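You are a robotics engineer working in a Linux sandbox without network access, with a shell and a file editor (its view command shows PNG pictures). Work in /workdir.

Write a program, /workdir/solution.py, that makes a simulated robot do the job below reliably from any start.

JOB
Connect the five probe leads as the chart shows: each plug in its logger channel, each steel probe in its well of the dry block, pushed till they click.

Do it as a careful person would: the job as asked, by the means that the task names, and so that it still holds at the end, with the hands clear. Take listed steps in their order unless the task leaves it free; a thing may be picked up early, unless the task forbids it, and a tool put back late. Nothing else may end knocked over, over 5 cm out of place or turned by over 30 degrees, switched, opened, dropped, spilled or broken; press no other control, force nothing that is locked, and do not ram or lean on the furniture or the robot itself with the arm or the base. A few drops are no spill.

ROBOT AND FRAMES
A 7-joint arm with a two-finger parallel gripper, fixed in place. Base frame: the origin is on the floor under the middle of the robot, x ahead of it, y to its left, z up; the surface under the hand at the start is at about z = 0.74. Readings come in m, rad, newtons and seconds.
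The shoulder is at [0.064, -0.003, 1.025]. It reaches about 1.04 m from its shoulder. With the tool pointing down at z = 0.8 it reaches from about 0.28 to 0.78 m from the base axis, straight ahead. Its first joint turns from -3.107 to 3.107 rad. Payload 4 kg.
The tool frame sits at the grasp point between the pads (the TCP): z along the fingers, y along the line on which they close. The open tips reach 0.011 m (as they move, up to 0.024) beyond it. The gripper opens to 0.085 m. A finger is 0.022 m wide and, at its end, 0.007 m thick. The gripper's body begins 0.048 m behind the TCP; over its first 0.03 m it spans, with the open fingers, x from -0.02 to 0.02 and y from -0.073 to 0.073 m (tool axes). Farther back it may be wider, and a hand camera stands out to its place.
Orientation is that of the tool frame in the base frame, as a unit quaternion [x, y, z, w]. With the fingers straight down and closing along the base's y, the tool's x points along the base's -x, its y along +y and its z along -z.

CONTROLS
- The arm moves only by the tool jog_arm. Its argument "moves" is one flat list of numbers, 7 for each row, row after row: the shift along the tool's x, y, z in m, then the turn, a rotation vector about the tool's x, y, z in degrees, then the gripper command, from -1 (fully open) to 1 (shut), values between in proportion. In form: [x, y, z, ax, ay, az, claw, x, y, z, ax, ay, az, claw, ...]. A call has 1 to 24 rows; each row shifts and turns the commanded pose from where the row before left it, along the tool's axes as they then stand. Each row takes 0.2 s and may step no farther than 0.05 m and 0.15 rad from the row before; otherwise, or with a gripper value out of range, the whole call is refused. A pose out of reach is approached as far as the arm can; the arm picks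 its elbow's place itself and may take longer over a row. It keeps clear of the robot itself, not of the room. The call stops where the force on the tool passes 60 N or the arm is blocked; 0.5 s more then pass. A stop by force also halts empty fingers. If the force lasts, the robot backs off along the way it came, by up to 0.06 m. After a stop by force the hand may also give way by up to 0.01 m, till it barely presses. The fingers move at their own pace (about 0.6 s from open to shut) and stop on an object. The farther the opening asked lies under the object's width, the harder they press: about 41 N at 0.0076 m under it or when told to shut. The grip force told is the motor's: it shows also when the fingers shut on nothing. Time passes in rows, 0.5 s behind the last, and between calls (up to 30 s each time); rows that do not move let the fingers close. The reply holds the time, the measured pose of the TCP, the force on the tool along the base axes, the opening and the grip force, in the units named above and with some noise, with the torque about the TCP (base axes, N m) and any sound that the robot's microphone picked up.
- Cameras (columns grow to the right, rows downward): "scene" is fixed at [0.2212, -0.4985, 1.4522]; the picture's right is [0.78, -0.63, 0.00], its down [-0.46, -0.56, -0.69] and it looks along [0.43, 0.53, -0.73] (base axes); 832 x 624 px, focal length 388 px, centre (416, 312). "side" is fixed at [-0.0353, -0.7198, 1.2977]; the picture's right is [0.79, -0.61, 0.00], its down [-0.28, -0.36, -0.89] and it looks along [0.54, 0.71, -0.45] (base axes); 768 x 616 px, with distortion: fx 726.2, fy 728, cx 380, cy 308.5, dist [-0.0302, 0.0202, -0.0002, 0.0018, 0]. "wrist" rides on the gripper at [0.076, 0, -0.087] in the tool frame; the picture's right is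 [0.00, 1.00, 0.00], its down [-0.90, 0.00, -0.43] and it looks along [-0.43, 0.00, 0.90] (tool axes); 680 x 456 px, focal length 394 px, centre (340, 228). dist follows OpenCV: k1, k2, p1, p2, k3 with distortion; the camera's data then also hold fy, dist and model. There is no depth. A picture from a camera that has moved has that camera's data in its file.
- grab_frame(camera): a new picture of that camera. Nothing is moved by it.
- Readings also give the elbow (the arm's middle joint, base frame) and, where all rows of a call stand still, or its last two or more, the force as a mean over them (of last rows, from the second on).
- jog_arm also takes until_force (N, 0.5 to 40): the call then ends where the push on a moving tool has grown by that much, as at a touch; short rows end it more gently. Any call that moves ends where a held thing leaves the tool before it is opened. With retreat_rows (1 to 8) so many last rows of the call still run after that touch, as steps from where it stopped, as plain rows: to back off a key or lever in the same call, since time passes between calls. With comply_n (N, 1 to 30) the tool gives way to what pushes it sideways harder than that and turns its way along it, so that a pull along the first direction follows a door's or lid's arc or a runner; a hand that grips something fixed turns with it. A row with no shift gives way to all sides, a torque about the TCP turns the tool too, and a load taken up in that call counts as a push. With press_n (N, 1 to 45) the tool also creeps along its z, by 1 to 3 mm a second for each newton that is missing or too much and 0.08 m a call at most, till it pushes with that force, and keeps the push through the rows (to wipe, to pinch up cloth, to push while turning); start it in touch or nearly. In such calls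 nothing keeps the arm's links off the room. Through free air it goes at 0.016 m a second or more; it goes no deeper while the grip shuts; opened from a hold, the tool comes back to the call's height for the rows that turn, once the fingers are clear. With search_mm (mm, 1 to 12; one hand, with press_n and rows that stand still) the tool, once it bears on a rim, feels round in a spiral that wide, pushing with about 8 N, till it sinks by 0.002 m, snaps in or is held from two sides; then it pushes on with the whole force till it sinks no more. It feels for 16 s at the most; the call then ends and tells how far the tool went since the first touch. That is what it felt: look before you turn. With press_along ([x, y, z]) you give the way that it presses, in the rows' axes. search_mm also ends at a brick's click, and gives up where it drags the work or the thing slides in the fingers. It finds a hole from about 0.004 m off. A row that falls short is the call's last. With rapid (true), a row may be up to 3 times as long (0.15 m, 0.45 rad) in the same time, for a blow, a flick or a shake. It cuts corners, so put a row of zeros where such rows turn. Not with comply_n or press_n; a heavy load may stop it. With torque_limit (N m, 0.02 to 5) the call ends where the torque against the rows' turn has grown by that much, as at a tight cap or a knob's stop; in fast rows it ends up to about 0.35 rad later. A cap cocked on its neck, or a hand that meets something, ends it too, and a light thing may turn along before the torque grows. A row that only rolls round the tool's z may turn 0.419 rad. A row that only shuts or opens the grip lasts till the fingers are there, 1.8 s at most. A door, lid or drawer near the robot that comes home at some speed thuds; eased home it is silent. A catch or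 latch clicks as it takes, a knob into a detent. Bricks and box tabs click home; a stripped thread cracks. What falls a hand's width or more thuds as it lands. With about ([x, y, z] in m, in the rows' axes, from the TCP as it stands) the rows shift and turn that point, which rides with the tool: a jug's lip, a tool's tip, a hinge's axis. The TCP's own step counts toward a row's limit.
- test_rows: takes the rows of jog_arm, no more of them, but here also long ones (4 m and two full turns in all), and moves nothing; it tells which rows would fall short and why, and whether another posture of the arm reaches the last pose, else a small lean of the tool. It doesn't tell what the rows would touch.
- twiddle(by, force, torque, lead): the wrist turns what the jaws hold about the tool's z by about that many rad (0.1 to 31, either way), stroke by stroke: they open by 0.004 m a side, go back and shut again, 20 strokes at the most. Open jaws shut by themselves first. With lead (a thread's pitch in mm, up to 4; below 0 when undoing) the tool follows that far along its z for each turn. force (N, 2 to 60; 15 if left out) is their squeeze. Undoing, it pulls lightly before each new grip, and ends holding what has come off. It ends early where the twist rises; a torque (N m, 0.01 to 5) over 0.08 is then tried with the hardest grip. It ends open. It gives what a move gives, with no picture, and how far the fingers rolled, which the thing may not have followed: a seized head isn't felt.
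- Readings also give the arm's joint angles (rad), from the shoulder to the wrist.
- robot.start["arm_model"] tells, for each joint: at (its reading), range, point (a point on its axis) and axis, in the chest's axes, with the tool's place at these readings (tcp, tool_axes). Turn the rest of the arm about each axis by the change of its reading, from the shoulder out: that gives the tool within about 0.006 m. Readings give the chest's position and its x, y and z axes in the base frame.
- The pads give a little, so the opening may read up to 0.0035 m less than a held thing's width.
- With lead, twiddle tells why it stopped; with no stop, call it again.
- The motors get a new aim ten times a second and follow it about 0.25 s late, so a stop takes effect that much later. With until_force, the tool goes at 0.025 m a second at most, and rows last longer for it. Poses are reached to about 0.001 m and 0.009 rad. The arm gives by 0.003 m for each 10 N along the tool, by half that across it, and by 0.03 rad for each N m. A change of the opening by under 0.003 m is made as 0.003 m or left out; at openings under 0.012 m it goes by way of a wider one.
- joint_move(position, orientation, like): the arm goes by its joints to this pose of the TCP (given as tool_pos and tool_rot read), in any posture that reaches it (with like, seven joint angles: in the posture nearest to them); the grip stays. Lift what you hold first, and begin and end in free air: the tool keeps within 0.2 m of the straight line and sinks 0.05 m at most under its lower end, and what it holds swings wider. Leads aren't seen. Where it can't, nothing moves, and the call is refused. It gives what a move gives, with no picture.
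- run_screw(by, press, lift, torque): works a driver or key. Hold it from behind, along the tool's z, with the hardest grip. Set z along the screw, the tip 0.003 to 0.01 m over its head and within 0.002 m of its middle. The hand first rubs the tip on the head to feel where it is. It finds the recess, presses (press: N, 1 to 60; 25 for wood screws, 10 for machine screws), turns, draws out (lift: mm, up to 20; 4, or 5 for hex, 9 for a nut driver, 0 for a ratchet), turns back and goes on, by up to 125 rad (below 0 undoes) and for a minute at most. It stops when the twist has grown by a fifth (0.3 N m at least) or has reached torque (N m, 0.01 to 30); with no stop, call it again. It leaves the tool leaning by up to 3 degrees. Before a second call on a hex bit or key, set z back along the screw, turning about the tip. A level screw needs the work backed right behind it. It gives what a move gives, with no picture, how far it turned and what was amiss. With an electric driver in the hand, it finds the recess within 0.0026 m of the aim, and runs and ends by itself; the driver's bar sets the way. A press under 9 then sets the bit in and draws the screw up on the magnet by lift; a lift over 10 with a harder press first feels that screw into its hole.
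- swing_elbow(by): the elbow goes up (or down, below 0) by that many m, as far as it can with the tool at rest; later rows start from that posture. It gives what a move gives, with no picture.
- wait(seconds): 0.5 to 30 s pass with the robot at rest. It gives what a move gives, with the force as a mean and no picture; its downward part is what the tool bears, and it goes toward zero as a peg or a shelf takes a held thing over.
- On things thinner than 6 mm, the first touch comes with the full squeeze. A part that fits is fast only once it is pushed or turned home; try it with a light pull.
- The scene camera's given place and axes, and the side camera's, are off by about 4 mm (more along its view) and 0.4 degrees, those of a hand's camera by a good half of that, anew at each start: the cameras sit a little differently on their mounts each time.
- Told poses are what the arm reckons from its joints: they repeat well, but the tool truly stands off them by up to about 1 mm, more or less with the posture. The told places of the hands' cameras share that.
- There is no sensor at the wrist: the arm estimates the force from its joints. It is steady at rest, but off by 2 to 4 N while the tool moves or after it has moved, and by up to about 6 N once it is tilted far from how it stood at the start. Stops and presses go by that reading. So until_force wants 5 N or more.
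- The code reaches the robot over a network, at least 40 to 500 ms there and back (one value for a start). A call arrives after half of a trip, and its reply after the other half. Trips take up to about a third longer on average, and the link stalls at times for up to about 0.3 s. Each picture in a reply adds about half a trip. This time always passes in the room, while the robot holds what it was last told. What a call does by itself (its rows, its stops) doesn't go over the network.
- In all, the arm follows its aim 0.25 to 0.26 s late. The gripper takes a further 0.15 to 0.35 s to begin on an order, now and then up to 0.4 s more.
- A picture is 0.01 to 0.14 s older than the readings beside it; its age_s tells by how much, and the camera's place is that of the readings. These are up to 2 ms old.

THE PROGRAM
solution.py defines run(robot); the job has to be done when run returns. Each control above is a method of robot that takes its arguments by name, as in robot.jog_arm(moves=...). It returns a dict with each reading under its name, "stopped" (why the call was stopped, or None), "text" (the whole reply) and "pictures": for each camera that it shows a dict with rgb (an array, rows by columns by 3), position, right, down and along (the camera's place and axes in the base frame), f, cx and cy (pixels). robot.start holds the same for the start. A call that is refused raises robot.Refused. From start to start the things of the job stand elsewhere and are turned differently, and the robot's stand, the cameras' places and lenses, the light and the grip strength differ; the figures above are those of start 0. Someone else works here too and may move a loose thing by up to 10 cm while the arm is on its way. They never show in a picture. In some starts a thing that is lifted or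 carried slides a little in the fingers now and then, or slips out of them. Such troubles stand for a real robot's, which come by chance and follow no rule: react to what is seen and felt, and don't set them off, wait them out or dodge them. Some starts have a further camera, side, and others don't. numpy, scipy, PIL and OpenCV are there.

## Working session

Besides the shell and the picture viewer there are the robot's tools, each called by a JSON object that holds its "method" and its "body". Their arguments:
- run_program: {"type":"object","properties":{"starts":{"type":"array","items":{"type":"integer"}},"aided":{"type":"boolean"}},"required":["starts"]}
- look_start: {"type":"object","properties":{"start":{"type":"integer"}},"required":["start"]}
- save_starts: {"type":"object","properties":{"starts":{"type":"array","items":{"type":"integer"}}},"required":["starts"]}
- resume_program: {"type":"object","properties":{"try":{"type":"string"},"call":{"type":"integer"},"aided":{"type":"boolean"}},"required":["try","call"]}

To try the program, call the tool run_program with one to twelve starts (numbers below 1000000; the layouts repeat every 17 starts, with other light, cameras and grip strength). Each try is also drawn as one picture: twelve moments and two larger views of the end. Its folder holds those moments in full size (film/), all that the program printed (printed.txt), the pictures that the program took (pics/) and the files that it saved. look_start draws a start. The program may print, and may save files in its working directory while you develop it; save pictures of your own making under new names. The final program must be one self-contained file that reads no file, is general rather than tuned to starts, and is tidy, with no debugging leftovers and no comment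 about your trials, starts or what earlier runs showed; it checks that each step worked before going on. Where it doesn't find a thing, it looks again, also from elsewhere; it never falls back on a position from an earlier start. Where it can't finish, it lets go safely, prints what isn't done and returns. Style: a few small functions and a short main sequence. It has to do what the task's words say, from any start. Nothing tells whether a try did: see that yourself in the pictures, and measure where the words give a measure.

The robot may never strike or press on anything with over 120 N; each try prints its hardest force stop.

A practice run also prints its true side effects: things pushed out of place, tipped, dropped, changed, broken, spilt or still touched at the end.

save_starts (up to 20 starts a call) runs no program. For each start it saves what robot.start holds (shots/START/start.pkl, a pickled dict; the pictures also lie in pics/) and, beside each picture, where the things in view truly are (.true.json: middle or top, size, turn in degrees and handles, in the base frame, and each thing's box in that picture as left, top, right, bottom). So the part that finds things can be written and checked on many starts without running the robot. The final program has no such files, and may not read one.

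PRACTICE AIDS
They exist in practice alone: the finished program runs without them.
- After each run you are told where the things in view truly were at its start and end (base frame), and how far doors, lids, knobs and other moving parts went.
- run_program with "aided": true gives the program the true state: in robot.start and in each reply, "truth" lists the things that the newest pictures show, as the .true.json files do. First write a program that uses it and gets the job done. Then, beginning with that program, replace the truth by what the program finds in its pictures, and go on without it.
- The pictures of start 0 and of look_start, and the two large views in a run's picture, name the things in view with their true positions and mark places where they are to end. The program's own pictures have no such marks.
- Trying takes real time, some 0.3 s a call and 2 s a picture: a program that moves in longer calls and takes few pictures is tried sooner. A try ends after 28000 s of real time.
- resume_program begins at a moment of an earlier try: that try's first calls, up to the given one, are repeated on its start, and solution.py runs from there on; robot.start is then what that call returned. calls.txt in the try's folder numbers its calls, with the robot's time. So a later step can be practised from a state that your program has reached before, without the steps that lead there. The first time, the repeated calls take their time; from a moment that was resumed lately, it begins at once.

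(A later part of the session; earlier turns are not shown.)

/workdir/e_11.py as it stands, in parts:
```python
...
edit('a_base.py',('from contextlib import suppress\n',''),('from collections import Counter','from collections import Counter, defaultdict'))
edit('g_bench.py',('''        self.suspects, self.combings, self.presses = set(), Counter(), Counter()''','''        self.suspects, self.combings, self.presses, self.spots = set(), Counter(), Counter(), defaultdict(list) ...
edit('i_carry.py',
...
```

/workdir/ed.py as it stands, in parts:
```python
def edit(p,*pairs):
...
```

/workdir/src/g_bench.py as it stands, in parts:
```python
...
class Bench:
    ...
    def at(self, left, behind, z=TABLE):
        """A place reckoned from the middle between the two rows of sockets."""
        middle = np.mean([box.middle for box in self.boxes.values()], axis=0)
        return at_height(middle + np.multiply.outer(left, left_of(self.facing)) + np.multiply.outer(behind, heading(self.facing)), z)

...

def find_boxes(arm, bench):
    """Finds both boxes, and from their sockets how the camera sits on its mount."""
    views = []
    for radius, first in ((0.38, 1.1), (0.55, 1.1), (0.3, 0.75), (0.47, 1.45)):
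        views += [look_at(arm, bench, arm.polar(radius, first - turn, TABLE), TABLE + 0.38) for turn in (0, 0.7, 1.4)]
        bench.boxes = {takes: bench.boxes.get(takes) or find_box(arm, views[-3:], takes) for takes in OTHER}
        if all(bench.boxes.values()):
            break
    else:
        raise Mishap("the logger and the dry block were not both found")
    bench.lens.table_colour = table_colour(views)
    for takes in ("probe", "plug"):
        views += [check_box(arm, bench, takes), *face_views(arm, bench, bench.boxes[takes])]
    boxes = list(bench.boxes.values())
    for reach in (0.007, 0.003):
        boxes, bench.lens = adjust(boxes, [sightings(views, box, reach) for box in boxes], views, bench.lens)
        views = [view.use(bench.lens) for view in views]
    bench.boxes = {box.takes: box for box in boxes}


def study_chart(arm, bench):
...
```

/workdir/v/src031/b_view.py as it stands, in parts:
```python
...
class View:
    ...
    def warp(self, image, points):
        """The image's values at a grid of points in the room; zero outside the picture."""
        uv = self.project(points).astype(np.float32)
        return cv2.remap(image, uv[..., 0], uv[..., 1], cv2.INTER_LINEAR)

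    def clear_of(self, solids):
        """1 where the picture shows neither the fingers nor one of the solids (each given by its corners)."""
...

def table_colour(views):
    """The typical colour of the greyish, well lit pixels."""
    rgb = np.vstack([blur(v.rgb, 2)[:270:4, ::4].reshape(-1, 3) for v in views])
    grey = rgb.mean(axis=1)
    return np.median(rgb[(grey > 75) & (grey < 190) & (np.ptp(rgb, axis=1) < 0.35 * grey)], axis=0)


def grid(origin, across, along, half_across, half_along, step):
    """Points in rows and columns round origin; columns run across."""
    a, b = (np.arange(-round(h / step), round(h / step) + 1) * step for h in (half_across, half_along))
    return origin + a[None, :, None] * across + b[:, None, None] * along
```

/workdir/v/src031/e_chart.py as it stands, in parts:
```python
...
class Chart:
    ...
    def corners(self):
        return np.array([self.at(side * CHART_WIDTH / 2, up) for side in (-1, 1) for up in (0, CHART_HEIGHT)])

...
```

```bash
cd /workdir && cat > e_15.py <<'E'
from ed import edit
edit('b_view.py',(('def table_colour(views):','def grid('),''))
edit('g_bench.py',
('''def find_boxes(arm, bench):
    """Finds both boxes, and from their sockets how the camera sits on its mount."""''',
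'''def table_colour(bench, views):
    """The typical colour of the table beside and in front of the boxes."""
    points = bench.at(*np.mgrid[-0.45:0.45:0.01, -0.09:0.12:0.01])
    solids = [box.corners() for box in bench.boxes.values()]
    return np.median(np.vstack([v.warp(v.rgb, points)[v.warp(v.clear_of(solids), points) > 0] for v in views]), axis=0)


def find_boxes(arm, bench):
    """Finds both boxes, how the camera sits on its mount, and the table's colour."""'''),
('''    bench.lens.table_colour = table_colour(views)
    for takes''','''    for takes'''),
('''    bench.boxes = {box.takes: box for box in boxes}
''','''    bench.boxes = {box.takes: box for box in boxes}
    bench.lens.table_colour = table_colour(bench, views)
'''))
E
python3 e_15.py; tail -20 src/b_view.py; cat src/d_ends.py src/e_chart.py src/f_arm.py
```

```text
                middle, width = self.HUES[colour]
                off = np.abs((hue - middle + 180) % 360 - 180)
                self.masks[colour] = ramp(saturation, 0.06, 0.22) * ramp(off, width + 5, width - 5)
        return self.masks[colour]

    def clutter(self, colour):
        """How much each pixel shows a lead of another colour."""
        return np.max([self.mask(other) for other in COLOURS if other != colour], axis=0)

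    def table_likeness(self):
        if "table" not in self.masks:
            ratios = blur(self.rgb, 1.5) / self.lens.table_colour.astype(np.float32)
            self.masks["table"] = ramp(self.hue_and_saturation()[1], 0.09, 0.04) * ramp(ratios.mean(axis=2), 0.45, 0.75)
        return self.masks["table"]


def grid(origin, across, along, half_across, half_along, step):
    """Points in rows and columns round origin; columns run across."""
    a, b = (np.arange(-round(h / step), round(h / step) + 1) * step for h in (half_across, half_along))
    return origin + a[None, :, None] * across + b[:, None, None] * along
# ---------------------------------------------------------------- the ends of the leads

@dataclass
class End:
    """A plug or probe: the middle of its barrel and the way that its pin points."""
    colour: str
    middle: np.ndarray
    yaw: float
    quality: float = 0.0

    def patch(self, half_across, half_along, step=0.001, ahead=0.0):
        return grid(self.middle + ahead * heading(self.yaw), left_of(self.yaw), heading(self.yaw), half_across, half_along, step)


def outline_contrast(view, mask, middle, yaw):
    """By how much the mask is stronger just inside a barrel's outline than just outside."""
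    axis, ray = heading(yaw), unit(middle - view.place)
    side, forward = unit(np.cross(axis, ray)), unit(axis - (axis @ ray) * ray)
    bulge = np.cross(side, axis) * -np.sign(axis @ ray)
    flank = np.linspace(-0.011, 0.011, 5)[:, None] * axis + BARREL_RADIUS * side
    face = BARREL_LENGTH / 2 * axis + 0.0055 * (np.outer([-0.8, -0.6, 0.6, 0.8], side) + np.outer([0.6, 0.8, 0.8, 0.6], bulge))
    outward = 0.002 * np.repeat([side, forward], [5, 4], axis=0)
    inside, outside = (sample(mask, view.project(middle + np.multiply.outer([1, -1], np.vstack([flank, face]) + sign * outward)))
                       for sign in (-1, 1))
    return np.mean(inside - outside)


def tail_evidence(view, end):
    """How well the dark boot, and then a thin line of the lead's colour, show behind the barrel."""
    boot = end.patch(0.008, 0.004, ahead=-BARREL_LENGTH / 2 - 0.005)
    light = cv2.blur(view.warp(view.rgb, boot).max(axis=2), (3, 3))
    darkness = 1 - light[:, 7:10].min() / (light[:, [0, -1]].mean(axis=0).max() + 1)
    cable = view.warp(view.mask(end.colour), end.patch(0.007, 0.003, ahead=-BARREL_LENGTH / 2 - 0.016))
    return darkness + 0.5 * np.mean(cable[:, 3:12].max(axis=1) - cable[:, [0, -1]].min(axis=1))


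def fit_end(view, mask, guess):
    """The end whose barrel the mask shows about there and at that height, or None."""
    z, scale = guess.middle[2], view.pixels_per_metre(guess.middle)
    (x, y, yaw), contrast = climb(lambda p: outline_contrast(view, mask, at_height(p, z), p[2]),
                                  [*guess.middle[:2], guess.yaw], [0.002, 0.002, 0.1])
    ends = [End(guess.colour, np.array([x, y, z]), yaw + turn) for turn in (0, np.pi)]
    tails = [tail_evidence(view, end) for end in ends]
    if contrast < np.interp(scale, [800, 1600], [0.4, 0.48]) or max(tails) < 0.5:
        return None
    return replace(ends[np.argmax(tails)], quality=contrast * (0.2 + np.ptp(tails)) * scale)


def barrel_mask(view, colour):
    """The colour's mask, carried on under other cables."""
    size = int(0.004 * view.f / (view.place[2] - TABLE)) * 2 + 3
    closed = cv2.morphologyEx(view.mask(colour), cv2.MORPH_CLOSE, cv2.getStructuringElement(cv2.MORPH_ELLIPSE, (size, size)))
    return np.maximum(view.mask(colour), closed * cv2.dilate(view.clutter(colour), np.ones((5, 5))))


def find_ends(view, colour, clear, z=TABLE + BARREL_RADIUS):
    """The ends of that colour which lie with their middles at height z, in the clear part of the picture."""
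    mask = barrel_mask(view, colour)
    thickness = cv2.distanceTransform(np.uint8(mask > 0.4) * clear, cv2.DIST_L2, 5)
    seeds = view.on_level(np.argwhere(thickness > 2)[:, ::-1], z)
    radii = thickness[thickness > 2] / view.pixels_per_metre(seeds)
    patches = cv2.connectedComponents(np.uint8(thickness > 2))[1][thickness > 2]
    fitting = (radii > 0.0036) & ~np.isin(patches, patches[radii > 0.016]) & (np.linalg.norm(seeds - view.place, axis=1) < 0.72)
    seeds = seeds[fitting][np.argsort(np.abs(radii[fitting] - BARREL_RADIUS))]
    mask, guesses, found = blur(mask, 1.2), [], []
    while len(seeds) and len(guesses) < 60:
        middle = seeds[flat_distance(seeds, seeds[0]) < 0.011].mean(axis=0)
        seeds = seeds[flat_distance(seeds, seeds[0]) > 0.011]
        contrast, yaw = max((outline_contrast(view, mask, middle, yaw), yaw) for yaw in np.arange(12) * np.pi / 12)
        guesses.append(End(colour, middle, yaw, contrast))
    for guess in sorted(guesses, key=lambda guess: -guess.quality)[:8]:
        end = fit_end(view, mask, guess) if guess.quality > 0.2 else None
        if end and all(flat_distance(end.middle, other.middle) > 0.012 for other in found):
            found += [end] * int(view.warp(clear, end.patch(0.005, 0.02, 0.005)).all())
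    return found
# ---------------------------------------------------------------- the chart

@dataclass
class Chart:
    """The leaning board: the middle of its lower edge, and the way that its reader faces."""
    foot: np.ndarray
    yaw: float

    def at(self, right, up):
        return self.foot - right * left_of(self.yaw) + up * heading(self.yaw, CHART_SLOPE)

    def corners(self):
        return np.array([self.at(side * CHART_WIDTH / 2, up) for side in (-1, 1) for up in (0, CHART_HEIGHT)])

    def distance(self, points):
        """From the board and the space under it, where its stand is."""
        offset = points - self.foot
        return np.max([offset @ heading(self.yaw, CHART_SLOPE + np.pi / 2), -offset @ heading(self.yaw),
                       np.abs(offset @ left_of(self.yaw)) - CHART_WIDTH / 2,
                       points[..., 2] - self.at(0, CHART_HEIGHT)[2]], axis=0)


def find_bar(view, colour):
    """The row of that colour's bar and the chart that it lies on, or None.

    The word on the bar may cut it in two. The bar's length tells its distance.
    """
    pieces = cv2.findContours(np.uint8(view.mask(colour) > 0.5), cv2.RETR_EXTERNAL, cv2.CHAIN_APPROX_SIMPLE)[0]
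    pieces = [piece for piece in pieces if cv2.contourArea(piece) > 100]
    for parts in [*combinations(pieces, 2), *combinations(pieces, 1)]:
        middle, (length, width), angle = cv2.minAreaRect(np.vstack(parts))
        if length < width:
            length, width, angle = width, length, angle + 90
        ends = middle + np.outer([-0.5, 0.5], heading(np.radians(angle))[:2]) * (length + 0.5)
        if length < 80 or not 5 < length / (width + 1) < 14 or not view.contains(ends, 5).all():
            continue
        rays = view.ray(ends) / -view.ray(ends)[:, 2:]
        ends = view.place + rays * BAR_LENGTH / np.linalg.norm(rays[1] - rays[0])
        ups = CHART_ROWS - (ends[0, 2] - TABLE - CHART_FOOT) / np.sin(CHART_SLOPE)
        row = np.abs(ups).argmin()
        if abs(ups[row]) < 0.012 and sum(map(cv2.contourArea, parts)) > 0.5 * length * width:
            yaw = yaw_of(ends[1] - ends[0]) + np.pi / 2
            yaw += np.pi * (heading(yaw) @ (ends[0] - view.place) < 0)
            foot = ends.mean(axis=0) - CHART_ROWS[row] * heading(yaw, CHART_SLOPE)
            return row, Chart(at_height(foot, TABLE + CHART_FOOT), yaw)
    return None


def read_column(view, chart, right, characters):
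    """For each row, which of the characters stands in that column; None if that is in doubt."""
    scores = []
    for up in CHART_ROWS:
        points = grid(chart.at(right, up), -left_of(chart.yaw), -heading(chart.yaw, CHART_SLOPE), 0.017, 0.017, 0.0005)
        if not view.warp(view.clear_of_fingers, points[12:-12, 12:-12]).all():
            return None
        ink = -view.warp(view.grey, points)
        scores.append([cv2.matchTemplate(ink, glyph(c), cv2.TM_CCOEFF_NORMED).max() for c in characters])
    ranked = sorted((np.array(scores)[range(5), order].sum(), order) for order in permutations(range(5)))
    return ranked[-1][1] if ranked[-1][0] > max(2.5, ranked[-2][0] + 0.04) else None


def read_chart(view):
    """The chart and the socket number for each (colour, "plug" or "probe"), or None."""
    bars = [find_bar(view, colour) for colour in COLOURS[:4]]
    if None in bars or len({row for row, _ in bars}) < 4:
        return None
    rows, charts = zip(*bars)
    rows += tuple(set(range(5)) - set(rows))
    chart = Chart(np.mean([c.foot for c in charts], axis=0), yaw_of(sum(heading(c.yaw) for c in charts)))
    columns = {"plug": read_column(view, chart, -CHART_COLUMN, LABELS["plug"]),
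               "probe": read_column(view, chart, CHART_COLUMN, LABELS["probe"])}
    if None in columns.values():
        return None
    return chart, {(colour, kind): columns[kind][row] for colour, row in zip(COLOURS, rows) for kind in columns}
# ---------------------------------------------------------------- the arm

@dataclass
class Pose:
    """The tool: its -x points along yaw, tilt leans the fingers that way and roll turns them about that line."""
    place: np.ndarray
    yaw: float
    tilt: float = 0.0
    roll: float = 0.0

    @staticmethod
    def of(place, axes, near):
        yaw, roll, lean_back = Rotation.from_matrix(axes * [-1, 1, -1]).as_euler("ZXY")
        return Pose(place, nearest_turn(yaw, near), -lean_back, roll)

    @property
    def axes(self):
        return Rotation.from_euler("ZXY", [self.yaw, self.roll, -self.tilt]).as_matrix() * [-1, 1, -1]

    def shifted(self, by):
        return replace(self, place=self.place + by)

    def at_height(self, z):
        return replace(self, place=at_height(self.place, z))

    def from_tool(self, points):
        return self.place + points @ self.axes.T


class Mishap(Exception):
    """A step did not work."""


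class Snag(Mishap):
    """The held end has caught on another lead."""


class Arm:
    """The robot's controls in terms of poses. Yaw is counted on through full turns, as the last joint is."""
    UPPER_ARM, FOREARM, WRIST_TO_TOOL = 0.4208, 0.3143, 0.3095

    def __init__(self, robot):
        self.robot, self.reading, self.claw, self.snaps = robot, robot.start, -1.0, 0
        self.shoulder = robot.start["chest position"] + at_height(robot.start["arm_model"]["point"][0], 0)

    @property
    def pose(self):
        place, axes = np.array(self.reading["tool_pos"]), Rotation.from_quat(self.reading["tool_rot"]).as_matrix()
        return Pose.of(place, axes, self.azimuth(place) + self.reading["joint angles"][6] - np.pi)

    @property
    def force(self):
        return np.array(self.reading["wrist_force"])

    @property
    def opening(self):
        return self.reading["opening"]

    def azimuth(self, place):
        return yaw_of(place - self.shoulder)

    def polar(self, radius, azimuth, z):
        return at_height(self.shoulder + radius * heading(azimuth), z)

    def strain(self, pose):
        """Infinite out of reach with the elbow up; else how near the upper arm is to upright, where it may flip over."""
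        fingers = pose.axes[:, 2]
        wrist = pose.place - self.WRIST_TO_TOOL * fingers - self.shoulder
        span = np.linalg.norm(wrist)
        if not 0.255 < span < 0.722:
            return np.inf
        upper, fore = (np.arccos((span ** 2 + near ** 2 - far ** 2) / (2 * span * near))
                       for near, far in permutations((self.UPPER_ARM, self.FOREARM)))
        rise = np.arcsin(wrist[2] / span)
        return max(rise + upper - 1.47, 0) if heading(yaw_of(wrist), rise - fore) @ fingers > np.cos(1.85) else np.inf

    def leaned(self, pose):
        """The pose, with the fingers leaning from or to the shoulder as little as takes the strain off the arm."""
        best, least = pose, np.inf
        for lean in sorted(np.arange(-20, 55) * 0.02, key=abs):
            if abs(lean) >= least:
                break
            turn = Rotation.from_rotvec(-lean * left_of(self.azimuth(pose.place))).as_matrix()
            leaning = Pose.of(pose.place, turn @ pose.axes, pose.yaw)
            cost = abs(lean) + 8 * self.strain(leaning)
            if cost < least:
                best, least = leaning, cost
        return best

    def wound(self, pose, near=None):
        """The pose with the count of turns that suits the last joint, and if that allows, is close to near."""
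        def cost(yaw):
            last_joint = yaw - self.azimuth(pose.place) + np.pi
            return 8 * max(abs(last_joint) - 2.9, 0) + 0.4 * abs(yaw - (self.pose.yaw if near is None else near))

        return replace(pose, yaw=min(pose.yaw + 2 * np.pi * np.arange(-3, 4), key=cost))

    def eased(self, yaw, place):
        """The yaw closest to this one and to the present one that leaves the last joint well inside its range."""
        return np.clip(nearest_turn(yaw, self.pose.yaw), self.azimuth(place) - 2 * np.pi + 0.4, self.azimuth(place) - 0.4)

    def between(self, start, goal, step, swing=False):
        """Poses a row apart from start to goal: along a straight line, or swinging round the shoulder."""
        ends = np.array([[*p.place, p.yaw, p.tilt, p.roll, flat_distance(p.place, self.shoulder), self.azimuth(p.place)]
                         for p in (start, goal)])
        change = ends[1] - ends[0]
        length = np.linalg.norm([change[2], change[6], change[7] * ends[:, 6].max()] if swing else change[:3])
        count = int(max(length / step, np.abs(change[3:6]).sum() / 0.14)) + 1
        return [Pose(self.polar(v[6], v[7], v[2]) if swing else v[:3], *v[3:6])
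                for v in np.linspace(*ends, count + 1)[1:]]

    def jog(self, rows, **options):
        """Runs the rows; False if they were stopped or fell short."""
        for first in range(0, len(rows), 24):
            moves = [value for row in rows[first:first + 24] for value in (*map(float, row), self.claw)]
            self.reading = self.robot.jog_arm(moves=moves, **options)
            self.snaps += "snap" in str(self.reading.get("heard"))
            if self.reading["stopped"] or "out of reach" in self.reading["text"]:
                return False
        return True

    def go(self, *goals, step=0.045, **options):
        """Goes straight through the goals; False if it was stopped."""
        poses = [self.pose]
        for goal in goals:
            poses += self.between(poses[-1], goal, step)
        return self.jog([[*(b.place - a.place) @ a.axes, *Rotation.from_matrix(a.axes.T @ b.axes).as_rotvec(degrees=True)]
                         for a, b in zip(poses, poses[1:])], **options)

    def fly(self, *goals, step=0.04, swing=False, **options):
        """Goes through free air, leaning where the reach asks for it and cutting past a stretch that is out of reach.

        With until_force, a pull that strong makes it go back the way it came.
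        """
        poses, done = [self.pose], 0
        for goal in goals:
            poses += self.between(poses[-1], goal, step, swing)
        poses[1:] = map(self.leaned, poses[1:])
        for skip in (1, 4, 8):
            if self.go(*poses[done + skip:] or poses[-1:], **options):
                return
            done = np.argmin([np.linalg.norm(p.place - self.pose.place) + 0.2 * abs(p.yaw - self.pose.yaw) for p in poses])
            if self.reading["stopped"] and options and self.holding:
                self.go(*poses[max(done - 1, 0)::-1])
                raise Snag("the held lead has caught on something")
            if self.reading["stopped"]:
                break
        raise Mishap(f"the arm did not get through ({self.reading['stopped'] or 'out of reach'})")

    def travel(self, goal):
        """With an empty hand: goes up over everything on the table, round to the goal and down to it."""
        above, joints = goal.at_height(max(goal.place[2], CLEAR_HEIGHT)), self.reading["joint angles"]
        if abs(joints[0] - self.azimuth(self.pose.place)) > 1.5 or joints[5] < 0:
            self.take_stance()
        try:
            if self.pose.place[2] < CLEAR_HEIGHT - 0.01:
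                self.fly(self.pose.at_height(CLEAR_HEIGHT))
            self.fly(above, goal, swing=True)
        except Mishap:
            if self.reading["stopped"]:
                raise
            self.take_stance()
            self.joint_move(self.leaned(above))
            self.fly(above, goal, swing=True)

    def joint_move(self, pose):
        """Goes to the pose by the joints, into the posture with the elbow straight up; False if that is refused."""
        azimuth = self.azimuth(pose.place)
        try:
            self.reading = self.robot.joint_move(
                position=pose.place.tolist(), orientation=Rotation.from_matrix(pose.axes).as_quat().tolist(),
                like=[float(angle) for angle in (azimuth, 0.2, 0, 1.6, 0, 1.3, pose.yaw - azimuth + np.pi)])
        except self.robot.Refused:
            return False
        return True

    def take_stance(self):
        """Brings the arm into the posture that all later moves start from: elbow up, hand high."""
        try:
            self.fly(self.pose.at_height(max(self.pose.place[2], TABLE + 0.38)))
        except Mishap:
            if self.pose.place[2] < TABLE + 0.18:
                raise
        for azimuth in np.clip(self.azimuth(self.pose.place), -0.6, 1.1) + np.array([0, -0.4, 0.4, -0.8]):
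            if self.joint_move(Pose(self.polar(0.38, azimuth, TABLE + 0.38), azimuth - 0.5)):
                return

    def settle(self, goal):
        """Corrects the last small miss of the goal."""
        for _ in range(3):
            if np.abs(self.pose.place - goal.place).max() > 0.0005:
                self.go(goal)
        if np.abs(self.pose.place - goal.place).max() > 0.002 or np.abs(self.pose.axes - goal.axes).max() > 0.03:
            raise Mishap("the arm fell short of its goal")

    @property
    def holding(self):
        return self.claw > 0.9 and self.opening > 0.002

    def release(self):
        """Opens the fingers, after lowering what they hold till it bears."""
        if self.holding:
            self.go(self.pose.at_height(TABLE + 0.026), step=0.01, until_force=7)
        self.open_to(GRIP_OPENING)

    def open_to(self, width):
        self.claw = 1 - 2 * float(width) / 0.085
        self.jog([np.zeros(6)])

    def view(self, lens):
        return View(self.robot.grab_frame(camera="wrist")["pictures"]["wrist"], lens, self.opening)
```

```bash
cd /workdir && cat src/g_hold.py src/h_grasp.py src/i_carry.py
```

```text
# ---------------------------------------------------------------- an end in the fingers

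@dataclass
class Hold:
    """An end in the fingers: the front of its barrel in the tool frame, and the tool's tilt at which it lies level."""
    colour: str
    kind: str
    front: np.ndarray
    tilt: float

    def pose_for(self, tip, yaw, tilt, roll=0.0):
        """The tool's pose that puts the pin's tip at that place."""
        pose = Pose(np.zeros(3), yaw, tilt, roll)
        return replace(pose, place=tip - pose.from_tool(self.point(PIN_LENGTH[self.kind], 0)))

    def point(self, ahead, out, turn=0.0):
        """In the tool frame: ahead of the barrel's front, and out from its axis at that turn from the top."""
        forward, left, up = Pose(np.zeros(3), 0, self.tilt).axes
        ahead, out, turn = (np.asarray(x)[..., None] for x in (ahead, out, turn))
        return self.front + ahead * forward + out * (np.cos(turn) * up + np.sin(turn) * left)


def long_pin_edges(view, hold):
    """How clearly two edges, a pin's width apart, show where only a probe's pin reaches."""
    points = view.from_tool(hold.point(np.arange(0.015, 0.031, 0.0005)[:, None], np.arange(-13, 14) * PIN_RADIUS / 10, np.pi / 2))
    light = view.warp(np.log(view.rgb + 60), points)
    edges = np.clip(np.linalg.norm(np.median(light[:, 4:] - light[:, :-4], axis=0), axis=1), 0.001, 0.15)
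    return float(np.sqrt(edges[:4].max() * edges[-4:].max()))


def cable_in_fingers(view, colour):
    """Whether another lead shows between a finger's tip and the held end."""
    strip = view.from_tool(grid(np.array([0.013, 0, 0.023]), left_of(0), heading(0), 0.02, 0.002, 0.0005))
    light = np.log(view.warp(view.rgb, strip) + 10)
    other = view.warp(view.clutter(colour), strip) * (np.abs(light - np.median(light, axis=(0, 1))).max(axis=2) > 0.15)
    return max(other[:, 27:33].mean(), other[:, 48:54].mean()) > 0.6


def unrolled(view, hold, image, aheads, radius):
    """The image along the top of the held end: a row for each of aheads."""
    return view.warp(image, view.from_tool(hold.point(aheads[:, None], radius, np.linspace(-0.85, 0.85, 15))))


def measure_hold(view, hold):
    """The hold as the picture shows it, from the two edges of the black boot and the front of the barrel."""
    step = 0.00025
    aheads = np.arange(-0.012, 0.012, step)
    light = np.log(view.rgb.max(axis=2) + 10)
    rear, neck = (np.gradient(blur(unrolled(view, hold, light, aheads + ahead, radius), 1.2).mean(axis=1))
                  for ahead, radius in RIMS[:2])
    boot = np.argmax(cv2.dilate(neck, np.ones((13, 1))).ravel() - rear)
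    near = np.abs(np.arange(len(aheads)) - boot) <= 7
    tint = view.grey if hold.colour == "white" else view.mask(hold.colour) * np.ptp(view.rgb, axis=2)
    fall, change = (np.gradient(blur(unrolled(view, hold, image, aheads + RIMS[2][0], RIMS[2][1]), 1.2), axis=0)
                    for image in (tint, view.rgb))
    nose = np.abs(np.arange(len(aheads)) - np.median(fall, axis=1).argmin()) <= 5
    edges = [peak(-rear * near), peak(neck * near), peak(np.median(np.linalg.norm(change, axis=2), axis=1) * nose)]
    rims = np.array(RIMS).T
    rows = view.project(view.from_tool(hold.point(rims[0] + aheads[0] + np.array(edges) * step, rims[1])))[:, 1]

    def changed(x):
        turned = replace(hold, tilt=hold.tilt + x[2])
        return replace(turned, front=hold.front + hold.point(-GRIP_BEHIND, 0) - turned.point(-GRIP_BEHIND, 0) + [x[0], 0, x[1]])

    def misses(x):
        return np.r_[(view.project(view.from_tool(changed(x).point(*rims)))[:, 1] - rows) / 0.5, x / [0.002, 0.001, 0.1]]

    return changed(least_squares(misses, np.zeros(3), x_scale=0.001).x)
# ---------------------------------------------------------------- taking hold

@dataclass
class Grasp:
    """A way to take an end. It is direct if the end, held so, can go into its socket."""
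    end: End
    pose: Pose
    direct: bool
    cost: float


def grip_pose(end, behind, left, turn, tilt, roll, gap):
    """The fingers astride the barrel with their tips that gap above the table, and how far along them the barrel lies."""
    pose = Pose(np.zeros(3), end.yaw + turn, tilt, roll)
    point = end.middle - heading(end.yaw) * (behind - BARREL_LENGTH / 2) + left * left_of(end.yaw)
    depth = (BARREL_RADIUS - gap + pose.from_tool(hand_points(GRIP_OPENING))[:, 2].min()) / pose.axes[2, 2]
    return replace(pose, place=point - depth * pose.axes[:, 2]), depth


def crowding(bench, views, end):
    """For places back from the barrel's front: the best sideways shift, and how much of the fingers' room is then taken up."""
    points, lefts = end.patch(0.025, 0.03), np.arange(-25, 26)
    others, own = (np.nan_to_num(top_view(bench, views, image_of, points))
                   for image_of in (lambda view: view.clutter(end.colour), lambda view: view.mask(end.colour)))
    taken = np.maximum(others * (np.abs(lefts) > 7), own * (np.abs(lefts) > 12))
    for behind in (20, 25, 11, 4, 31):
        crowded, left = min((taken[33 - behind:58 - behind, np.abs(lefts - left) < 23].sum() / 700 + 0.002 * abs(left), left)
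                            for left in range(-3, 4))
        yield behind / 1000, left / 1000, crowded


def plan_grasp(arm, bench, views, end):
    """The best way to take the end, or None. Places where a grasp has failed count against it.

    Where a cable lies beside the end, the fingertips stay above that cable and the end is moved to a free place first.
    """
    hand, found = hand_points(GRIP_OPENING), []
    snags = sum(flat_distance(end.middle, snag) < 0.04 for snag in bench.snags)
    for (behind, left, crowded), turn, tilt, roll, shallow in product(
            crowding(bench, views, end), (0, np.pi), (GRIP_TILT, 0.25, 0.36, 0.48, 0, -0.15, -0.3, -0.45),
            (0, 0.08, -0.08, 0.16, -0.16, 0.25, -0.25), (False, True)):
        pose, depth = grip_pose(end, behind, left, turn, tilt, roll, 0.004 if shallow else 0.001)
        if depth < (0.0235 if shallow else 0.026) and not arm.strain(pose) and flat_distance(pose.place, arm.shoulder) > 0.18:
            room = bench.clearance(pose.from_tool(hand)).min()
            direct = turn == 0 and tilt >= GRIP_TILT and depth < 0.0225 and GRIP_BEHIND <= behind < 0.03 and not shallow
            missed = sum(2 + 4 * (gap < 0.006) for gap in (flat_distance(pose.place, miss) for miss in bench.misses) if gap < 0.03)
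            pinching = 1 + 30 * crowded + 100 * max(crowded - 0.16, 0) if shallow else 130 * crowded + 6 * snags
            cost = (3 * (not direct) + 300 * abs(depth - 0.0195) + 100 * max(0.01 - room, 0) + 100 * abs(behind - GRIP_BEHIND)
                    + pinching + missed)
            found += [Grasp(end, pose, direct, cost)] * int(room > 0.003)
    best = min(found, key=lambda grasp: grasp.cost, default=None)
    return best and replace(best, pose=arm.wound(best.pose, arm.azimuth(best.pose.place) - np.pi))


def covering(bench, views, colour):
    """How clearly another lead lies across this one: its colour shows in a gap of this one's."""
    shifts = [np.int32(np.round(gap * heading(turn)[:2])) for turn in np.arange(8) * np.pi / 8 for gap in (4, 7, 10)]
    count = 0
    for view in views:
        own, other = view.mask(colour) * view.clear_of(bench.solids()), np.maximum(view.clutter(colour) - view.mask(colour), 0)
        between = np.max([np.minimum(np.roll(own, s, (0, 1)), np.roll(own, -s, (0, 1))) for s in shifts], axis=0)
        count += bench.on_table(view.on_level(np.argwhere(between * other > 0.25)[:, ::-1], TABLE)).sum()
    return count


def look_closely(arm, bench, grasp):
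    """The grasp planned anew from a view of the end from just above; from farther ahead if something hides it."""
    ahead = 0
    for _ in range(4):
        arm.travel(grasp.pose.shifted((0.11 + ahead) * UP + ahead * heading(grasp.pose.yaw)))
        view = arm.view(bench.lens)
        ends = find_ends(view, grasp.end.colour, view.clear_of(bench.solids()))
        end = min(ends, key=lambda e: flat_distance(e.middle, grasp.end.middle), default=None)
        anew = end and flat_distance(end.middle, grasp.end.middle) < 0.03 and plan_grasp(arm, bench, [view], end)
        if not anew and ahead:
            break
        if not anew:
            ahead = 0.03
        elif heading(anew.pose.yaw) @ heading(grasp.pose.yaw) > 0.95 and flat_distance(anew.pose.place, grasp.pose.place) < 0.02:
            return replace(anew, pose=replace(anew.pose, yaw=nearest_turn(anew.pose.yaw, grasp.pose.yaw)))
        else:
            grasp = anew
    bench.misses.append(grasp.pose.place)
    raise Mishap(f"an end of the {grasp.end.colour} lead cannot be taken where it was seen")


def check_held(arm):
    if abs(arm.opening - 2 * BARREL_RADIUS) > 0.002:
        raise Mishap("the fingers do not hold a barrel")


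def take(arm, bench, grasp):
    """Closes the fingers on the end where it lies; returns the grasp as it was made."""
    arm.open_to(GRIP_OPENING)
    grasp = look_closely(arm, bench, grasp)
    goal = grasp.pose
    bench.misses.append(goal.place)
    if arm.go(goal.shifted(0.1 * UP), goal.shifted(0.016 * UP), step=0.01, until_force=9):
        arm.settle(goal.shifted(0.016 * UP))
        arm.go(goal, step=0.004, until_force=7)
    if arm.pose.place[2] > goal.place[2] + 0.003:
        raise Mishap(f"the fingers did not get down to the {grasp.end.colour} lead")
    arm.open_to(0)
    check_held(arm)
    bench.misses.pop()
    return replace(grasp, pose=arm.pose)


def is_probe(arm, bench, hold, views):
    """Whether the held end has the long pin. In doubt, it is looked at against further backgrounds."""
    start, edges = arm.pose, [long_pin_edges(view, hold) for view in views]
    for turn, rise in ((0.2, 0), (-0.2, 0), (0, 0.03), (0.1, 0.06)):
        if not 0.037 < harmonic_mean(edges) < 0.08:
            break
        arm.fly(replace(start, yaw=start.yaw + turn).shifted(rise * UP), step=0.01, until_force=SNAG_FORCE)
        edges.append(long_pin_edges(arm.view(bench.lens), hold))
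    return harmonic_mean(edges) > 0.055


def lift(arm, bench, grasp):
    """Lifts the end, makes sure that nothing else comes along, and tells whether it is the plug or the probe."""
    end, taken, views = grasp.end, grasp.pose, []
    for height in (0.03, 0.06, 0.1):
        arm.fly(taken.shifted(height * UP), step=0.01, until_force=SNAG_FORCE)
        views.append(arm.view(bench.lens))
    if all(cable_in_fingers(view, end.colour) for view in views):
        raise Snag(f"another cable was gripped with the {end.colour} lead")
    front = (end.middle + heading(end.yaw) * BARREL_LENGTH / 2 - taken.place) @ taken.axes * [1, 0, 1]
    kinds = bench.loose(end.colour)
    hold = Hold(end.colour, kinds[0], front, taken.tilt)
    return replace(hold, kind="probe") if len(kinds) == 2 and grasp.direct and is_probe(arm, bench, hold, views) else hold
# ---------------------------------------------------------------- carrying

def free_spots(arm, bench, colour):
    """Places on the table in front of the boxes, and for each how bad it is for an end of that lead to lie there."""
    def taken_up(view):
        return np.maximum(view.clutter(colour), 0.15 * (1 - view.table_likeness()) * (1 - view.mask(colour)))

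    points = grid(bench.at(0, -0.05), left_of(bench.facing), heading(bench.facing), 0.56, 0.2, 0.002)
    others = blur(np.nan_to_num(top_view(bench, bench.views, taken_up, points), nan=0.05), 17)[::5, ::5]
    points = points[::5, ::5]
    radius = flat_distance(points, arm.shoulder)
    behind = np.max([(points - box.middle) @ heading(box.yaw) for box in bench.boxes.values()], axis=0)
    too_far = [0.09 - bench.inside_edge(points), (0.14 - bench.inside_edge(points)) / 3, (behind + 0.01) / 4,
               0.1 - bench.clearance(points + 0.05 * UP), (radius - 0.58) / 2, (0.37 - radius) / 3, bench.aside(points) - 0.44]
    return points.reshape(-1, 3), (50 * others + 40 * np.maximum(too_far, 0).sum(axis=0)).ravel()


def landing_spot(arm, bench, colour, near, other_end, least_span, pointing=None, tried=()):
    """Where to lay an end: clear of other things, and well within the cable's length of the lead's other end.

    The hand will need room behind the end, which points as given or else away from the other end.
    """
    points, cost = free_spots(arm, bench, colour)
    span = flat_distance(points, other_end)
    camera = points - 0.1 * (unit(at_height(points - other_end, 0)) if pointing is None else pointing) + 0.085 * UP
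    cost += 60 * np.maximum(span - 0.34, 0) + 20 * np.maximum(least_span - span, 0) + flat_distance(points, near)
    cost += 100 * np.maximum(0.04 - bench.clearance(camera), 0)
    return points[np.argmin(cost + sum(3 * (flat_distance(points, spot) < 0.05) for spot in tried))]


def aiming_pose(arm, bench, hold):
    """Above and in front of the socket, from where the camera sees it beside the held end's cable."""
    box, index = bench.boxes[hold.kind], bench.wiring[hold.colour, hold.kind]
    socket = box.socket(index + (0.5 if index < 2 else -0.5))
    tip = socket + (PIN_LENGTH[hold.kind] - 0.04) * heading(box.yaw) + 0.115 * UP
    return arm.wound(hold.pose_for(tip, box.yaw, GRIP_TILT))


def carry_hanging(arm, free_end, spot, goal):
    """Lifts the whole lead off the table, and lays its free end down at the spot on the way to the goal."""
    def over(point):
        yaw = np.clip(goal.yaw, arm.azimuth(point) - 2 * np.pi + 0.6, arm.azimuth(point) - 0.6)
        place = point + HANG_OFFSET * heading(yaw)
        return replace(goal, place=arm.polar(max(flat_distance(place, arm.shoulder), 0.41), arm.azimuth(place), HANG_HEIGHT), yaw=yaw)

    arm.fly(arm.pose.at_height(TABLE + 0.2), over(free_end), step=0.03, until_force=SNAG_FORCE)
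    check_held(arm)
    arm.fly(over(spot), step=0.015, swing=True)
    check_held(arm)
    arm.fly(over(spot).shifted(-0.15 * UP), step=0.015)
    check_held(arm)
    arm.fly(goal, step=0.025)


def carry_tethered(arm, anchor, goal):
    """Goes to the goal in a high bow round the near side of the lead's other end, so that the cable stays off the boxes."""
    def raised(pose):
        rise = np.sqrt(max(0.32 ** 2 - flat_distance(pose.place, anchor) ** 2, 0))
        return pose.at_height(max(anchor[2] + min(rise, 0.23), goal.place[2]))

    def bowed(pose):
        azimuth, radius = arm.azimuth(pose.place), flat_distance(anchor, arm.shoulder)
        bow = np.sqrt(max(0.21 ** 2 - (radius * (azimuth - arm.azimuth(anchor))) ** 2, 0))
        wanted = max(radius - bow, 0.26 + 1.2 * max(azimuth - 1.1, 0))
        if bow and flat_distance(pose.place, arm.shoulder) > wanted:
            pose = replace(pose, place=arm.polar(wanted, azimuth, pose.place[2]))
        return raised(pose)

    arm.fly(raised(arm.pose), *map(bowed, arm.between(arm.pose, goal, 0.025)), goal, step=0.03, until_force=SNAG_FORCE)


def set_down(arm, bench, grasp, other_end):
    """Lays the held end at a free place, and returns that place.

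    It is turned to point away from a seated other end. A loose one would be swept off the table by such a turn.
    """
    colour = grasp.end.colour
    tethered = len(bench.loose(colour)) == 1
    pointing = None if tethered else heading(grasp.end.yaw + arm.pose.yaw - grasp.pose.yaw)
    spot = landing_spot(arm, bench, colour, arm.pose.place, other_end, 0.15, pointing, bench.spots[colour])
    bench.spots[colour].append(spot)
    goal = replace(grasp.pose, place=at_height(spot, grasp.pose.place[2] + 0.002), yaw=arm.eased(arm.pose.yaw, spot))
    if tethered:
        goal = arm.wound(replace(goal, yaw=yaw_of(spot - other_end) + grasp.pose.yaw - grasp.end.yaw))
        carry_tethered(arm, other_end, goal.shifted(0.14 * UP))
    else:
        arm.fly(arm.pose.at_height(goal.place[2] + 0.13), goal.shifted(0.13 * UP), step=0.03, until_force=SNAG_FORCE)
    arm.go(goal, step=0.01, until_force=8)
    arm.open_to(GRIP_OPENING)
    return spot
```

```bash
cd /workdir && cat src/j_seat.py src/k_main.py
```

```text
# ---------------------------------------------------------------- pushing an end home

def aim(arm, bench, hold):
    """The socket's place as the camera sees it from the aiming pose."""
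    box, index = bench.boxes[hold.kind], bench.wiring[hold.colour, hold.kind]
    filled = [bench.wiring[key] for key in bench.seated if key[1] == hold.kind]
    start, views = arm.pose, []
    for side in (0, 0.01, -0.01):
        if side:
            arm.fly(start.shifted(side * left_of(box.yaw) - 0.015 * heading(box.yaw)))
        views.append(arm.view(bench.lens))
        seen = [sighting for sighting in sightings(views, box, 0.004) if sighting[1] not in filled]
        if labels_agree(views[-1], box) and (len(seen) > 1 or index in [number for _, number, _ in seen]):
            return box.socket(index) + np.median([view.on_level(pixel, SOCKET_Z) - box.socket(number)
                                                  for view, number, pixel in seen], axis=0)
    raise Mishap(f"the socket for the {hold.colour} {hold.kind} does not show where it was")


def home_pose(arm, bench, hold, socket):
    """The tool's pose at which the held end is home, the hand leaning as little as keeps it off both boxes."""
    box, neighbour, hand = bench.boxes[hold.kind], bench.boxes[OTHER[hold.kind]], hand_points(GRIP_OPENING)
    tip, yaw = socket + PIN_LENGTH[hold.kind] * heading(box.yaw), nearest_turn(box.yaw, arm.pose.yaw)
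    for tilt in hold.tilt + np.arange(0, 0.061, 0.01):
        poses = [hold.pose_for(tip, yaw, tilt, roll) for roll in np.linspace(-0.5, 0.5, 21)]
        home = max(poses, key=lambda pose: min(neighbour.distance(pose.from_tool(hand)).min(), 0.012) - 0.005 * abs(pose.roll))
        if tilt < 0.55 and box.distance(home.from_tool(hand)).min() > 0.0005:
            return home
    raise Mishap(f"the {hold.colour} {hold.kind} has slid too far in the fingers")


def line_up(arm, bench, hold, socket):
    """From in front of the socket: the home pose for the socket and for the end as the camera now sees them."""
    yaw, view = bench.boxes[hold.kind].yaw, arm.view(bench.lens)
    pixel = find_hole(view, socket, yaw, 0.0025)
    if pixel is not None:
        socket = view.place + view.ray(pixel) * ((socket - view.place) @ heading(yaw)) / (view.ray(pixel) @ heading(yaw))
    return home_pose(arm, bench, measure_hold(view, hold), socket)


def depth_short(arm, home):
    return (home.place - arm.pose.place) @ heading(home.yaw)


def enter(arm, home, length):
    """Brings the pin gently into the socket; False if something stops it before its tip is in."""
    way, inside = heading(home.yaw), min(length / 2, 0.011)
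    if not arm.go(home.shifted(-(length + 0.006) * way), step=0.005, until_force=9):
        return False
    arm.settle(home.shifted(-(length + 0.005) * way))
    return arm.go(home.shifted((inside - length) * way), step=0.002, until_force=6) or length - depth_short(arm, home) > inside - 0.003


def shove(arm, home, length, at_rest=0):
    """A step along the socket that also gives way to any force across it and keeps the tool straight, lest the pin bind."""
    way, axes, force = heading(home.yaw), arm.pose.axes, arm.force - at_rest
    shift = length * way + 0.0003 * (force - (force @ way) * way)
    arm.jog([[*shift @ axes, *0.6 * Rotation.from_matrix(axes.T @ home.axes).as_rotvec(degrees=True)], np.zeros(6)])


def twist(arm, bench, hold, home, force):
    """Presses on with that force while rolling the hand to and fro about the pin, on the side away from the other box."""
    way = heading(home.yaw) @ arm.pose.axes
    side = np.sign((bench.boxes[OTHER[hold.kind]].middle - home.place) @ left_of(home.yaw))
    strokes = (1, 1, -1, -1) * 4 if abs(home.roll) < 0.33 else (1, -1) * 8
    arm.jog([[0, 0, 0, *8 * side * stroke * way] for stroke in (*strokes, 0)],
            about=hold.point(0, 0).tolist(), press_n=force, press_along=way.tolist())


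def push_home(arm, bench, hold, home):
    """Pushes till the catch is heard, then lets the push off; False if it stays silent.

    The boxes stand loose, so an end that takes more than a safe push is twisted in, which needs less.
    """
    way, snaps, at_rest = heading(home.yaw), arm.snaps, arm.force
    force, twisting = SAFE_PUSH[hold.kind][bench.wiring[hold.colour, hold.kind]], False
    for _ in range(30):
        short = depth_short(arm, home)
        if arm.snaps > snaps or short < -0.006 or force > 28:
            break
        twisting |= -arm.force @ way > force - 1
        if twisting:
            twist(arm, bench, hold, home, force)
            force += 3 * int(short - depth_short(arm, home) < 0.0025)
        else:
            shove(arm, home, 0.003, at_rest)
    for _ in range(2):
        shove(arm, home, (arm.force - at_rest) @ way / 2500, at_rest)
    return arm.snaps > snaps


def push_from_farther_back(arm, bench, hold, home):
    """Takes a new grip on an end that is nearly home, in case it has crept back in the fingers, and pushes again."""
    if depth_short(arm, home) > 0.001:
        return False
    arm.open_to(GRIP_OPENING)
    arm.go(arm.pose.shifted(-0.007 * heading(home.yaw)), step=0.004)
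    arm.open_to(0)
    return push_home(arm, bench, hold, home)


def draw_out(arm, home, length):
    """Draws the pin back out of the socket, unless that takes a pull that would move the box."""
    way = heading(home.yaw)
    for _ in range(30):
        if depth_short(arm, home) > length + 0.003:
            return True
        if arm.force @ way > 19:
            break
        shove(arm, home, -0.003)
    shove(arm, home, arm.force @ way / 2500)
    return False


def let_go(arm):
    """Opens the fingers on a seated end and draws them off it."""
    arm.open_to(GRIP_OPENING)
    back = arm.pose.shifted(-0.003 * heading(arm.pose.yaw))
    clear = back.shifted(-0.025 * back.axes[:, 2] - 0.002 * heading(back.yaw))
    arm.fly(back, clear, clear.shifted(0.08 * UP - 0.004 * heading(back.yaw)), step=0.025)


def seat(arm, bench, hold):
    """From the aiming pose: pushes the held end into its socket and lets go. One that sticks part way is left there."""
    check_held(arm)
    socket, length = aim(arm, bench, hold), PIN_LENGTH[hold.kind]
    home = home_pose(arm, bench, hold, socket)
    ready = home.shifted(-(length + 0.014) * heading(home.yaw))
    arm.fly(ready.at_height(arm.pose.place[2]), ready.shifted(0.075 * UP))
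    if not arm.go(ready, step=0.01, until_force=9):
        raise Mishap("something is in the way in front of the socket")
    for left, up in ((0, 0), (1.4, -0.8), (-1.4, -0.8), (0, 1.7), (0, -3), (2.8, 0.5), (-2.8, 0.5), (0, 3.7)):
        check_held(arm)
        home = line_up(arm, bench, hold, socket).shifted((left * left_of(home.yaw) + up * UP) / 1000)
        entered = enter(arm, home, length)
        clicked = entered and (push_home(arm, bench, hold, home) or push_from_farther_back(arm, bench, hold, home))
        if clicked or not draw_out(arm, home, length):
            bench.seated[hold.colour, hold.kind] = clicked
            return let_go(arm)
        arm.go(ready, step=0.004)
        if entered:
            break
    bench.suspects.add((hold.colour, hold.kind))
    raise Mishap(f"the {hold.colour} {hold.kind} did not click into its socket")


def seating_gap(bench, view, colour, kind):
    """How far the barrel stands off its socket; None if no barrel shows there."""
    yaw, mask = bench.boxes[kind].yaw, blur(barrel_mask(view, colour), 1.2)

    def middle(gap):
        return bench.socket(colour, kind) - (gap + BARREL_LENGTH / 2) * heading(yaw)

    def fit(gap):
        rear = End(colour, middle(gap) + 0.003 * UP, yaw).patch(0.001, 0.007, ahead=-BARREL_LENGTH / 2)
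        light = np.log(view.warp(view.rgb, rear).max(axis=2) + 10)
        return outline_contrast(view, mask, middle(gap), yaw) + 0.4 * (light[9:].mean() - light[:6].mean())

    gap = max(np.arange(-0.003, PIN_LENGTH[kind], 0.0005), key=fit)
    return gap if outline_contrast(view, mask, middle(gap), yaw) > 0.35 else None


def press_again(arm, bench, colour, kind, gap):
    """Takes an end that stands off its socket by the gap and pushes it home."""
    bench.presses[colour, kind] += 1
    grip = Pose(np.zeros(3), 0, GRIP_TILT)
    hold = Hold(colour, kind, np.array([0, 0, 0.02]) + GRIP_BEHIND * heading(0) @ grip.axes, GRIP_TILT)
    home = arm.wound(home_pose(arm, bench, hold, bench.socket(colour, kind)))
    grip = home.shifted(-gap * heading(home.yaw))
    arm.open_to(GRIP_OPENING)
    arm.travel(grip.shifted(-0.1 * grip.axes[:, 2]))
    if arm.go(grip, step=0.01, until_force=7):
        arm.open_to(0)
        bench.seated[colour, kind] |= push_home(arm, bench, hold, home)
    let_go(arm)


def cable_in_front(bench, view, colour, kind):
    """How many square millimetres of the connected leads' cables show close in front of that socket."""
    yaw = bench.boxes[kind].yaw
    points = grid(bench.socket(colour, kind) - 0.027 * heading(yaw), left_of(yaw), heading(yaw), 0.014, 0.018, 0.001)
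    return sum((view.warp(view.mask(other), points) > 0.6).sum() for other in COLOURS if not bench.loose(other))


def comb(arm, bench, colour, kind):
    """With shut fingers, draws away any cable that hangs in front of that socket, where it would be pinched."""
    bench.suspects.discard((colour, kind))
    bench.combings[colour, kind] += 1
    box, hand = bench.boxes[kind], hand_points(0)
    poses = [Pose(at_height(bench.socket(colour, kind) - 0.02 * heading(box.yaw), TABLE + 0.04), box.yaw, 0.2, roll)
             for roll in np.linspace(-0.4, 0.4, 9)]
    pose = arm.wound(max(poses, key=lambda p: min(bench.boxes[OTHER[kind]].distance(p.from_tool(hand)).min(), 0.012) - 0.005 * abs(p.roll)))
    arm.open_to(0)
    arm.travel(pose.shifted(0.12 * UP))
    arm.go(pose, step=0.01, until_force=8)
    arm.go(arm.pose.shifted(-0.07 * heading(box.yaw)), step=0.01, until_force=7)
    arm.fly(arm.pose.shifted(0.12 * UP))
    arm.open_to(GRIP_OPENING)


def inspect(arm, bench, kind):
    """Looks at a box's sockets. An end that stands off is pushed again, and one that has come out is struck off."""
    view = check_box(arm, bench, kind)
    for colour in COLOURS:
        if kind in bench.loose(colour):
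            if (colour, kind) in bench.suspects or cable_in_front(bench, view, colour, kind) > 25 * 3 ** bench.combings[colour, kind]:
                comb(arm, bench, colour, kind)
            continue
        gap = seating_gap(bench, view, colour, kind)
        if gap is None and find_hole(view, bench.socket(colour, kind), bench.boxes[kind].yaw, 0.002) is not None:
            del bench.seated[colour, kind]
        elif ((gap or 0) > 0.004 or not bench.seated[colour, kind]) and bench.presses[colour, kind] < 2:
            press_again(arm, bench, colour, kind, max(gap or 0, 0))
# ---------------------------------------------------------------- the job

def options(arm, bench, views, colour):
    """(cost, grasp, place of the lead's other end) for each loose end of the lead that the views show."""
    seated = [bench.socket(colour, kind) for kind in OTHER if (colour, kind) in bench.seated]
    ends, found = loose_ends(bench, colour, views)[:3], []
    for rank, end in enumerate(ends):
        grasp = plan_grasp(arm, bench, views, end)
        other_end = (seated + [other.middle for other in ends if other is not end] + [end.middle])[0]
        doubt = 8 * (rank >= 2 - len(seated)) + 8 * ramp(end.quality, 600, 200) + 3 * (len(seated + ends) < 2)
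        if grasp:
            found.append((doubt + grasp.cost, grasp, other_end))
    return found


def lateness(bench, end):
    """A lead that is begun comes first, then one that lies before the sockets, then those that no other lies on."""
    if len(bench.loose(end.colour)) == 1:
        return -10
    aside = bench.aside(end.middle)
    return 6 * aside + 7 * ramp(aside, 0.21, 0.28) + min(covering(bench, bench.views, end.colour) / 10, 5)


def choose(arm, bench, laid, failures):
    """The grasp to make next and the place of that lead's other end. A lead that was just laid down comes first."""
    if laid:
        found = options(arm, bench, [look_at(arm, bench, laid[1], TABLE + 0.27)], laid[0])
        if found and min(cost for cost, _, _ in found) < 7:
            return min(found, key=lambda option: option[0])[1:]
    begun = {colour for colour in COLOURS if len(bench.loose(colour)) == 1}
    for wider in (False, True):
        survey(arm, bench, wider)
        found = [option for colour in COLOURS if bench.loose(colour) for option in options(arm, bench, bench.views, colour)]
        if found and begun <= {grasp.end.colour for cost, grasp, _ in found if cost < 8}:
            break
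    if not found:
        raise Mishap("no further end could be found and taken")
    return min(found, key=lambda option: option[0] + lateness(bench, option[1].end) + 3 * failures[option[1].end.colour])[1:]


def connect(arm, bench, grasp, other_end):
    """Takes an end and seats it, or lays it where it can be taken better. Returns where a loose end was laid, if one was."""
    grasp = take(arm, bench, grasp)
    try:
        hold = lift(arm, bench, grasp)
        if not grasp.direct:
            return hold.colour, set_down(arm, bench, grasp, other_end)
        first = len(bench.loose(hold.colour)) == 2
        if first:
            socket, free_end = bench.socket(hold.colour, hold.kind), other_end
            other_end = landing_spot(arm, bench, hold.colour, free_end, socket, 0.24)
            carry_hanging(arm, free_end, other_end, aiming_pose(arm, bench, hold))
        else:
            carry_tethered(arm, other_end, aiming_pose(arm, bench, hold))
        seat(arm, bench, hold)
    except Snag:
        bench.snags.append(grasp.end.middle)
        raise
    except Mishap:
        if arm.holding:
            set_down(arm, bench, grasp, other_end)
        raise
    for kind in [hold.kind] if first else [hold.kind, OTHER[hold.kind]]:
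        inspect(arm, bench, kind)
    return (hold.colour, other_end) if first else None


def connect_all(arm, bench):
    """Seats one end after the other. After a mishap it lets go, looks at both boxes and starts afresh."""
    failures, laid, upset = Counter(), None, False
    for _ in range(45):
        colour = None
        try:
            if upset:
                arm.release()
                arm.take_stance()
                for kind in OTHER:
                    inspect(arm, bench, kind)
            if len(bench.seated) == len(bench.wiring):
                return
            grasp, other_end = choose(arm, bench, laid, failures)
            colour = grasp.end.colour
            laid, upset = connect(arm, bench, grasp, other_end), False
        except Mishap as mishap:
            failures[colour] += 1
            if failures[None] > 3 or failures.total() > 14:
                raise
            print(f"Trying again: {mishap}.")
            laid, upset = None, True


def run(robot):
    arm, bench = Arm(robot), Bench()
    try:
        arm.take_stance()
        find_boxes(arm, bench)
        study_chart(arm, bench)
        connect_all(arm, bench)
    except (Mishap, robot.Refused) as mishap:
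        print(f"Stopped: {mishap}.")
    arm.release()
    arm.go(arm.pose.at_height(max(arm.pose.place[2], CLEAR_HEIGHT)))
    left = [f"{colour} {kind}" for colour in COLOURS for kind in OTHER if not bench.seated.get((colour, kind))]
    print(f"Not connected: {', '.join(left)}." if left else "All five leads are connected.")
```

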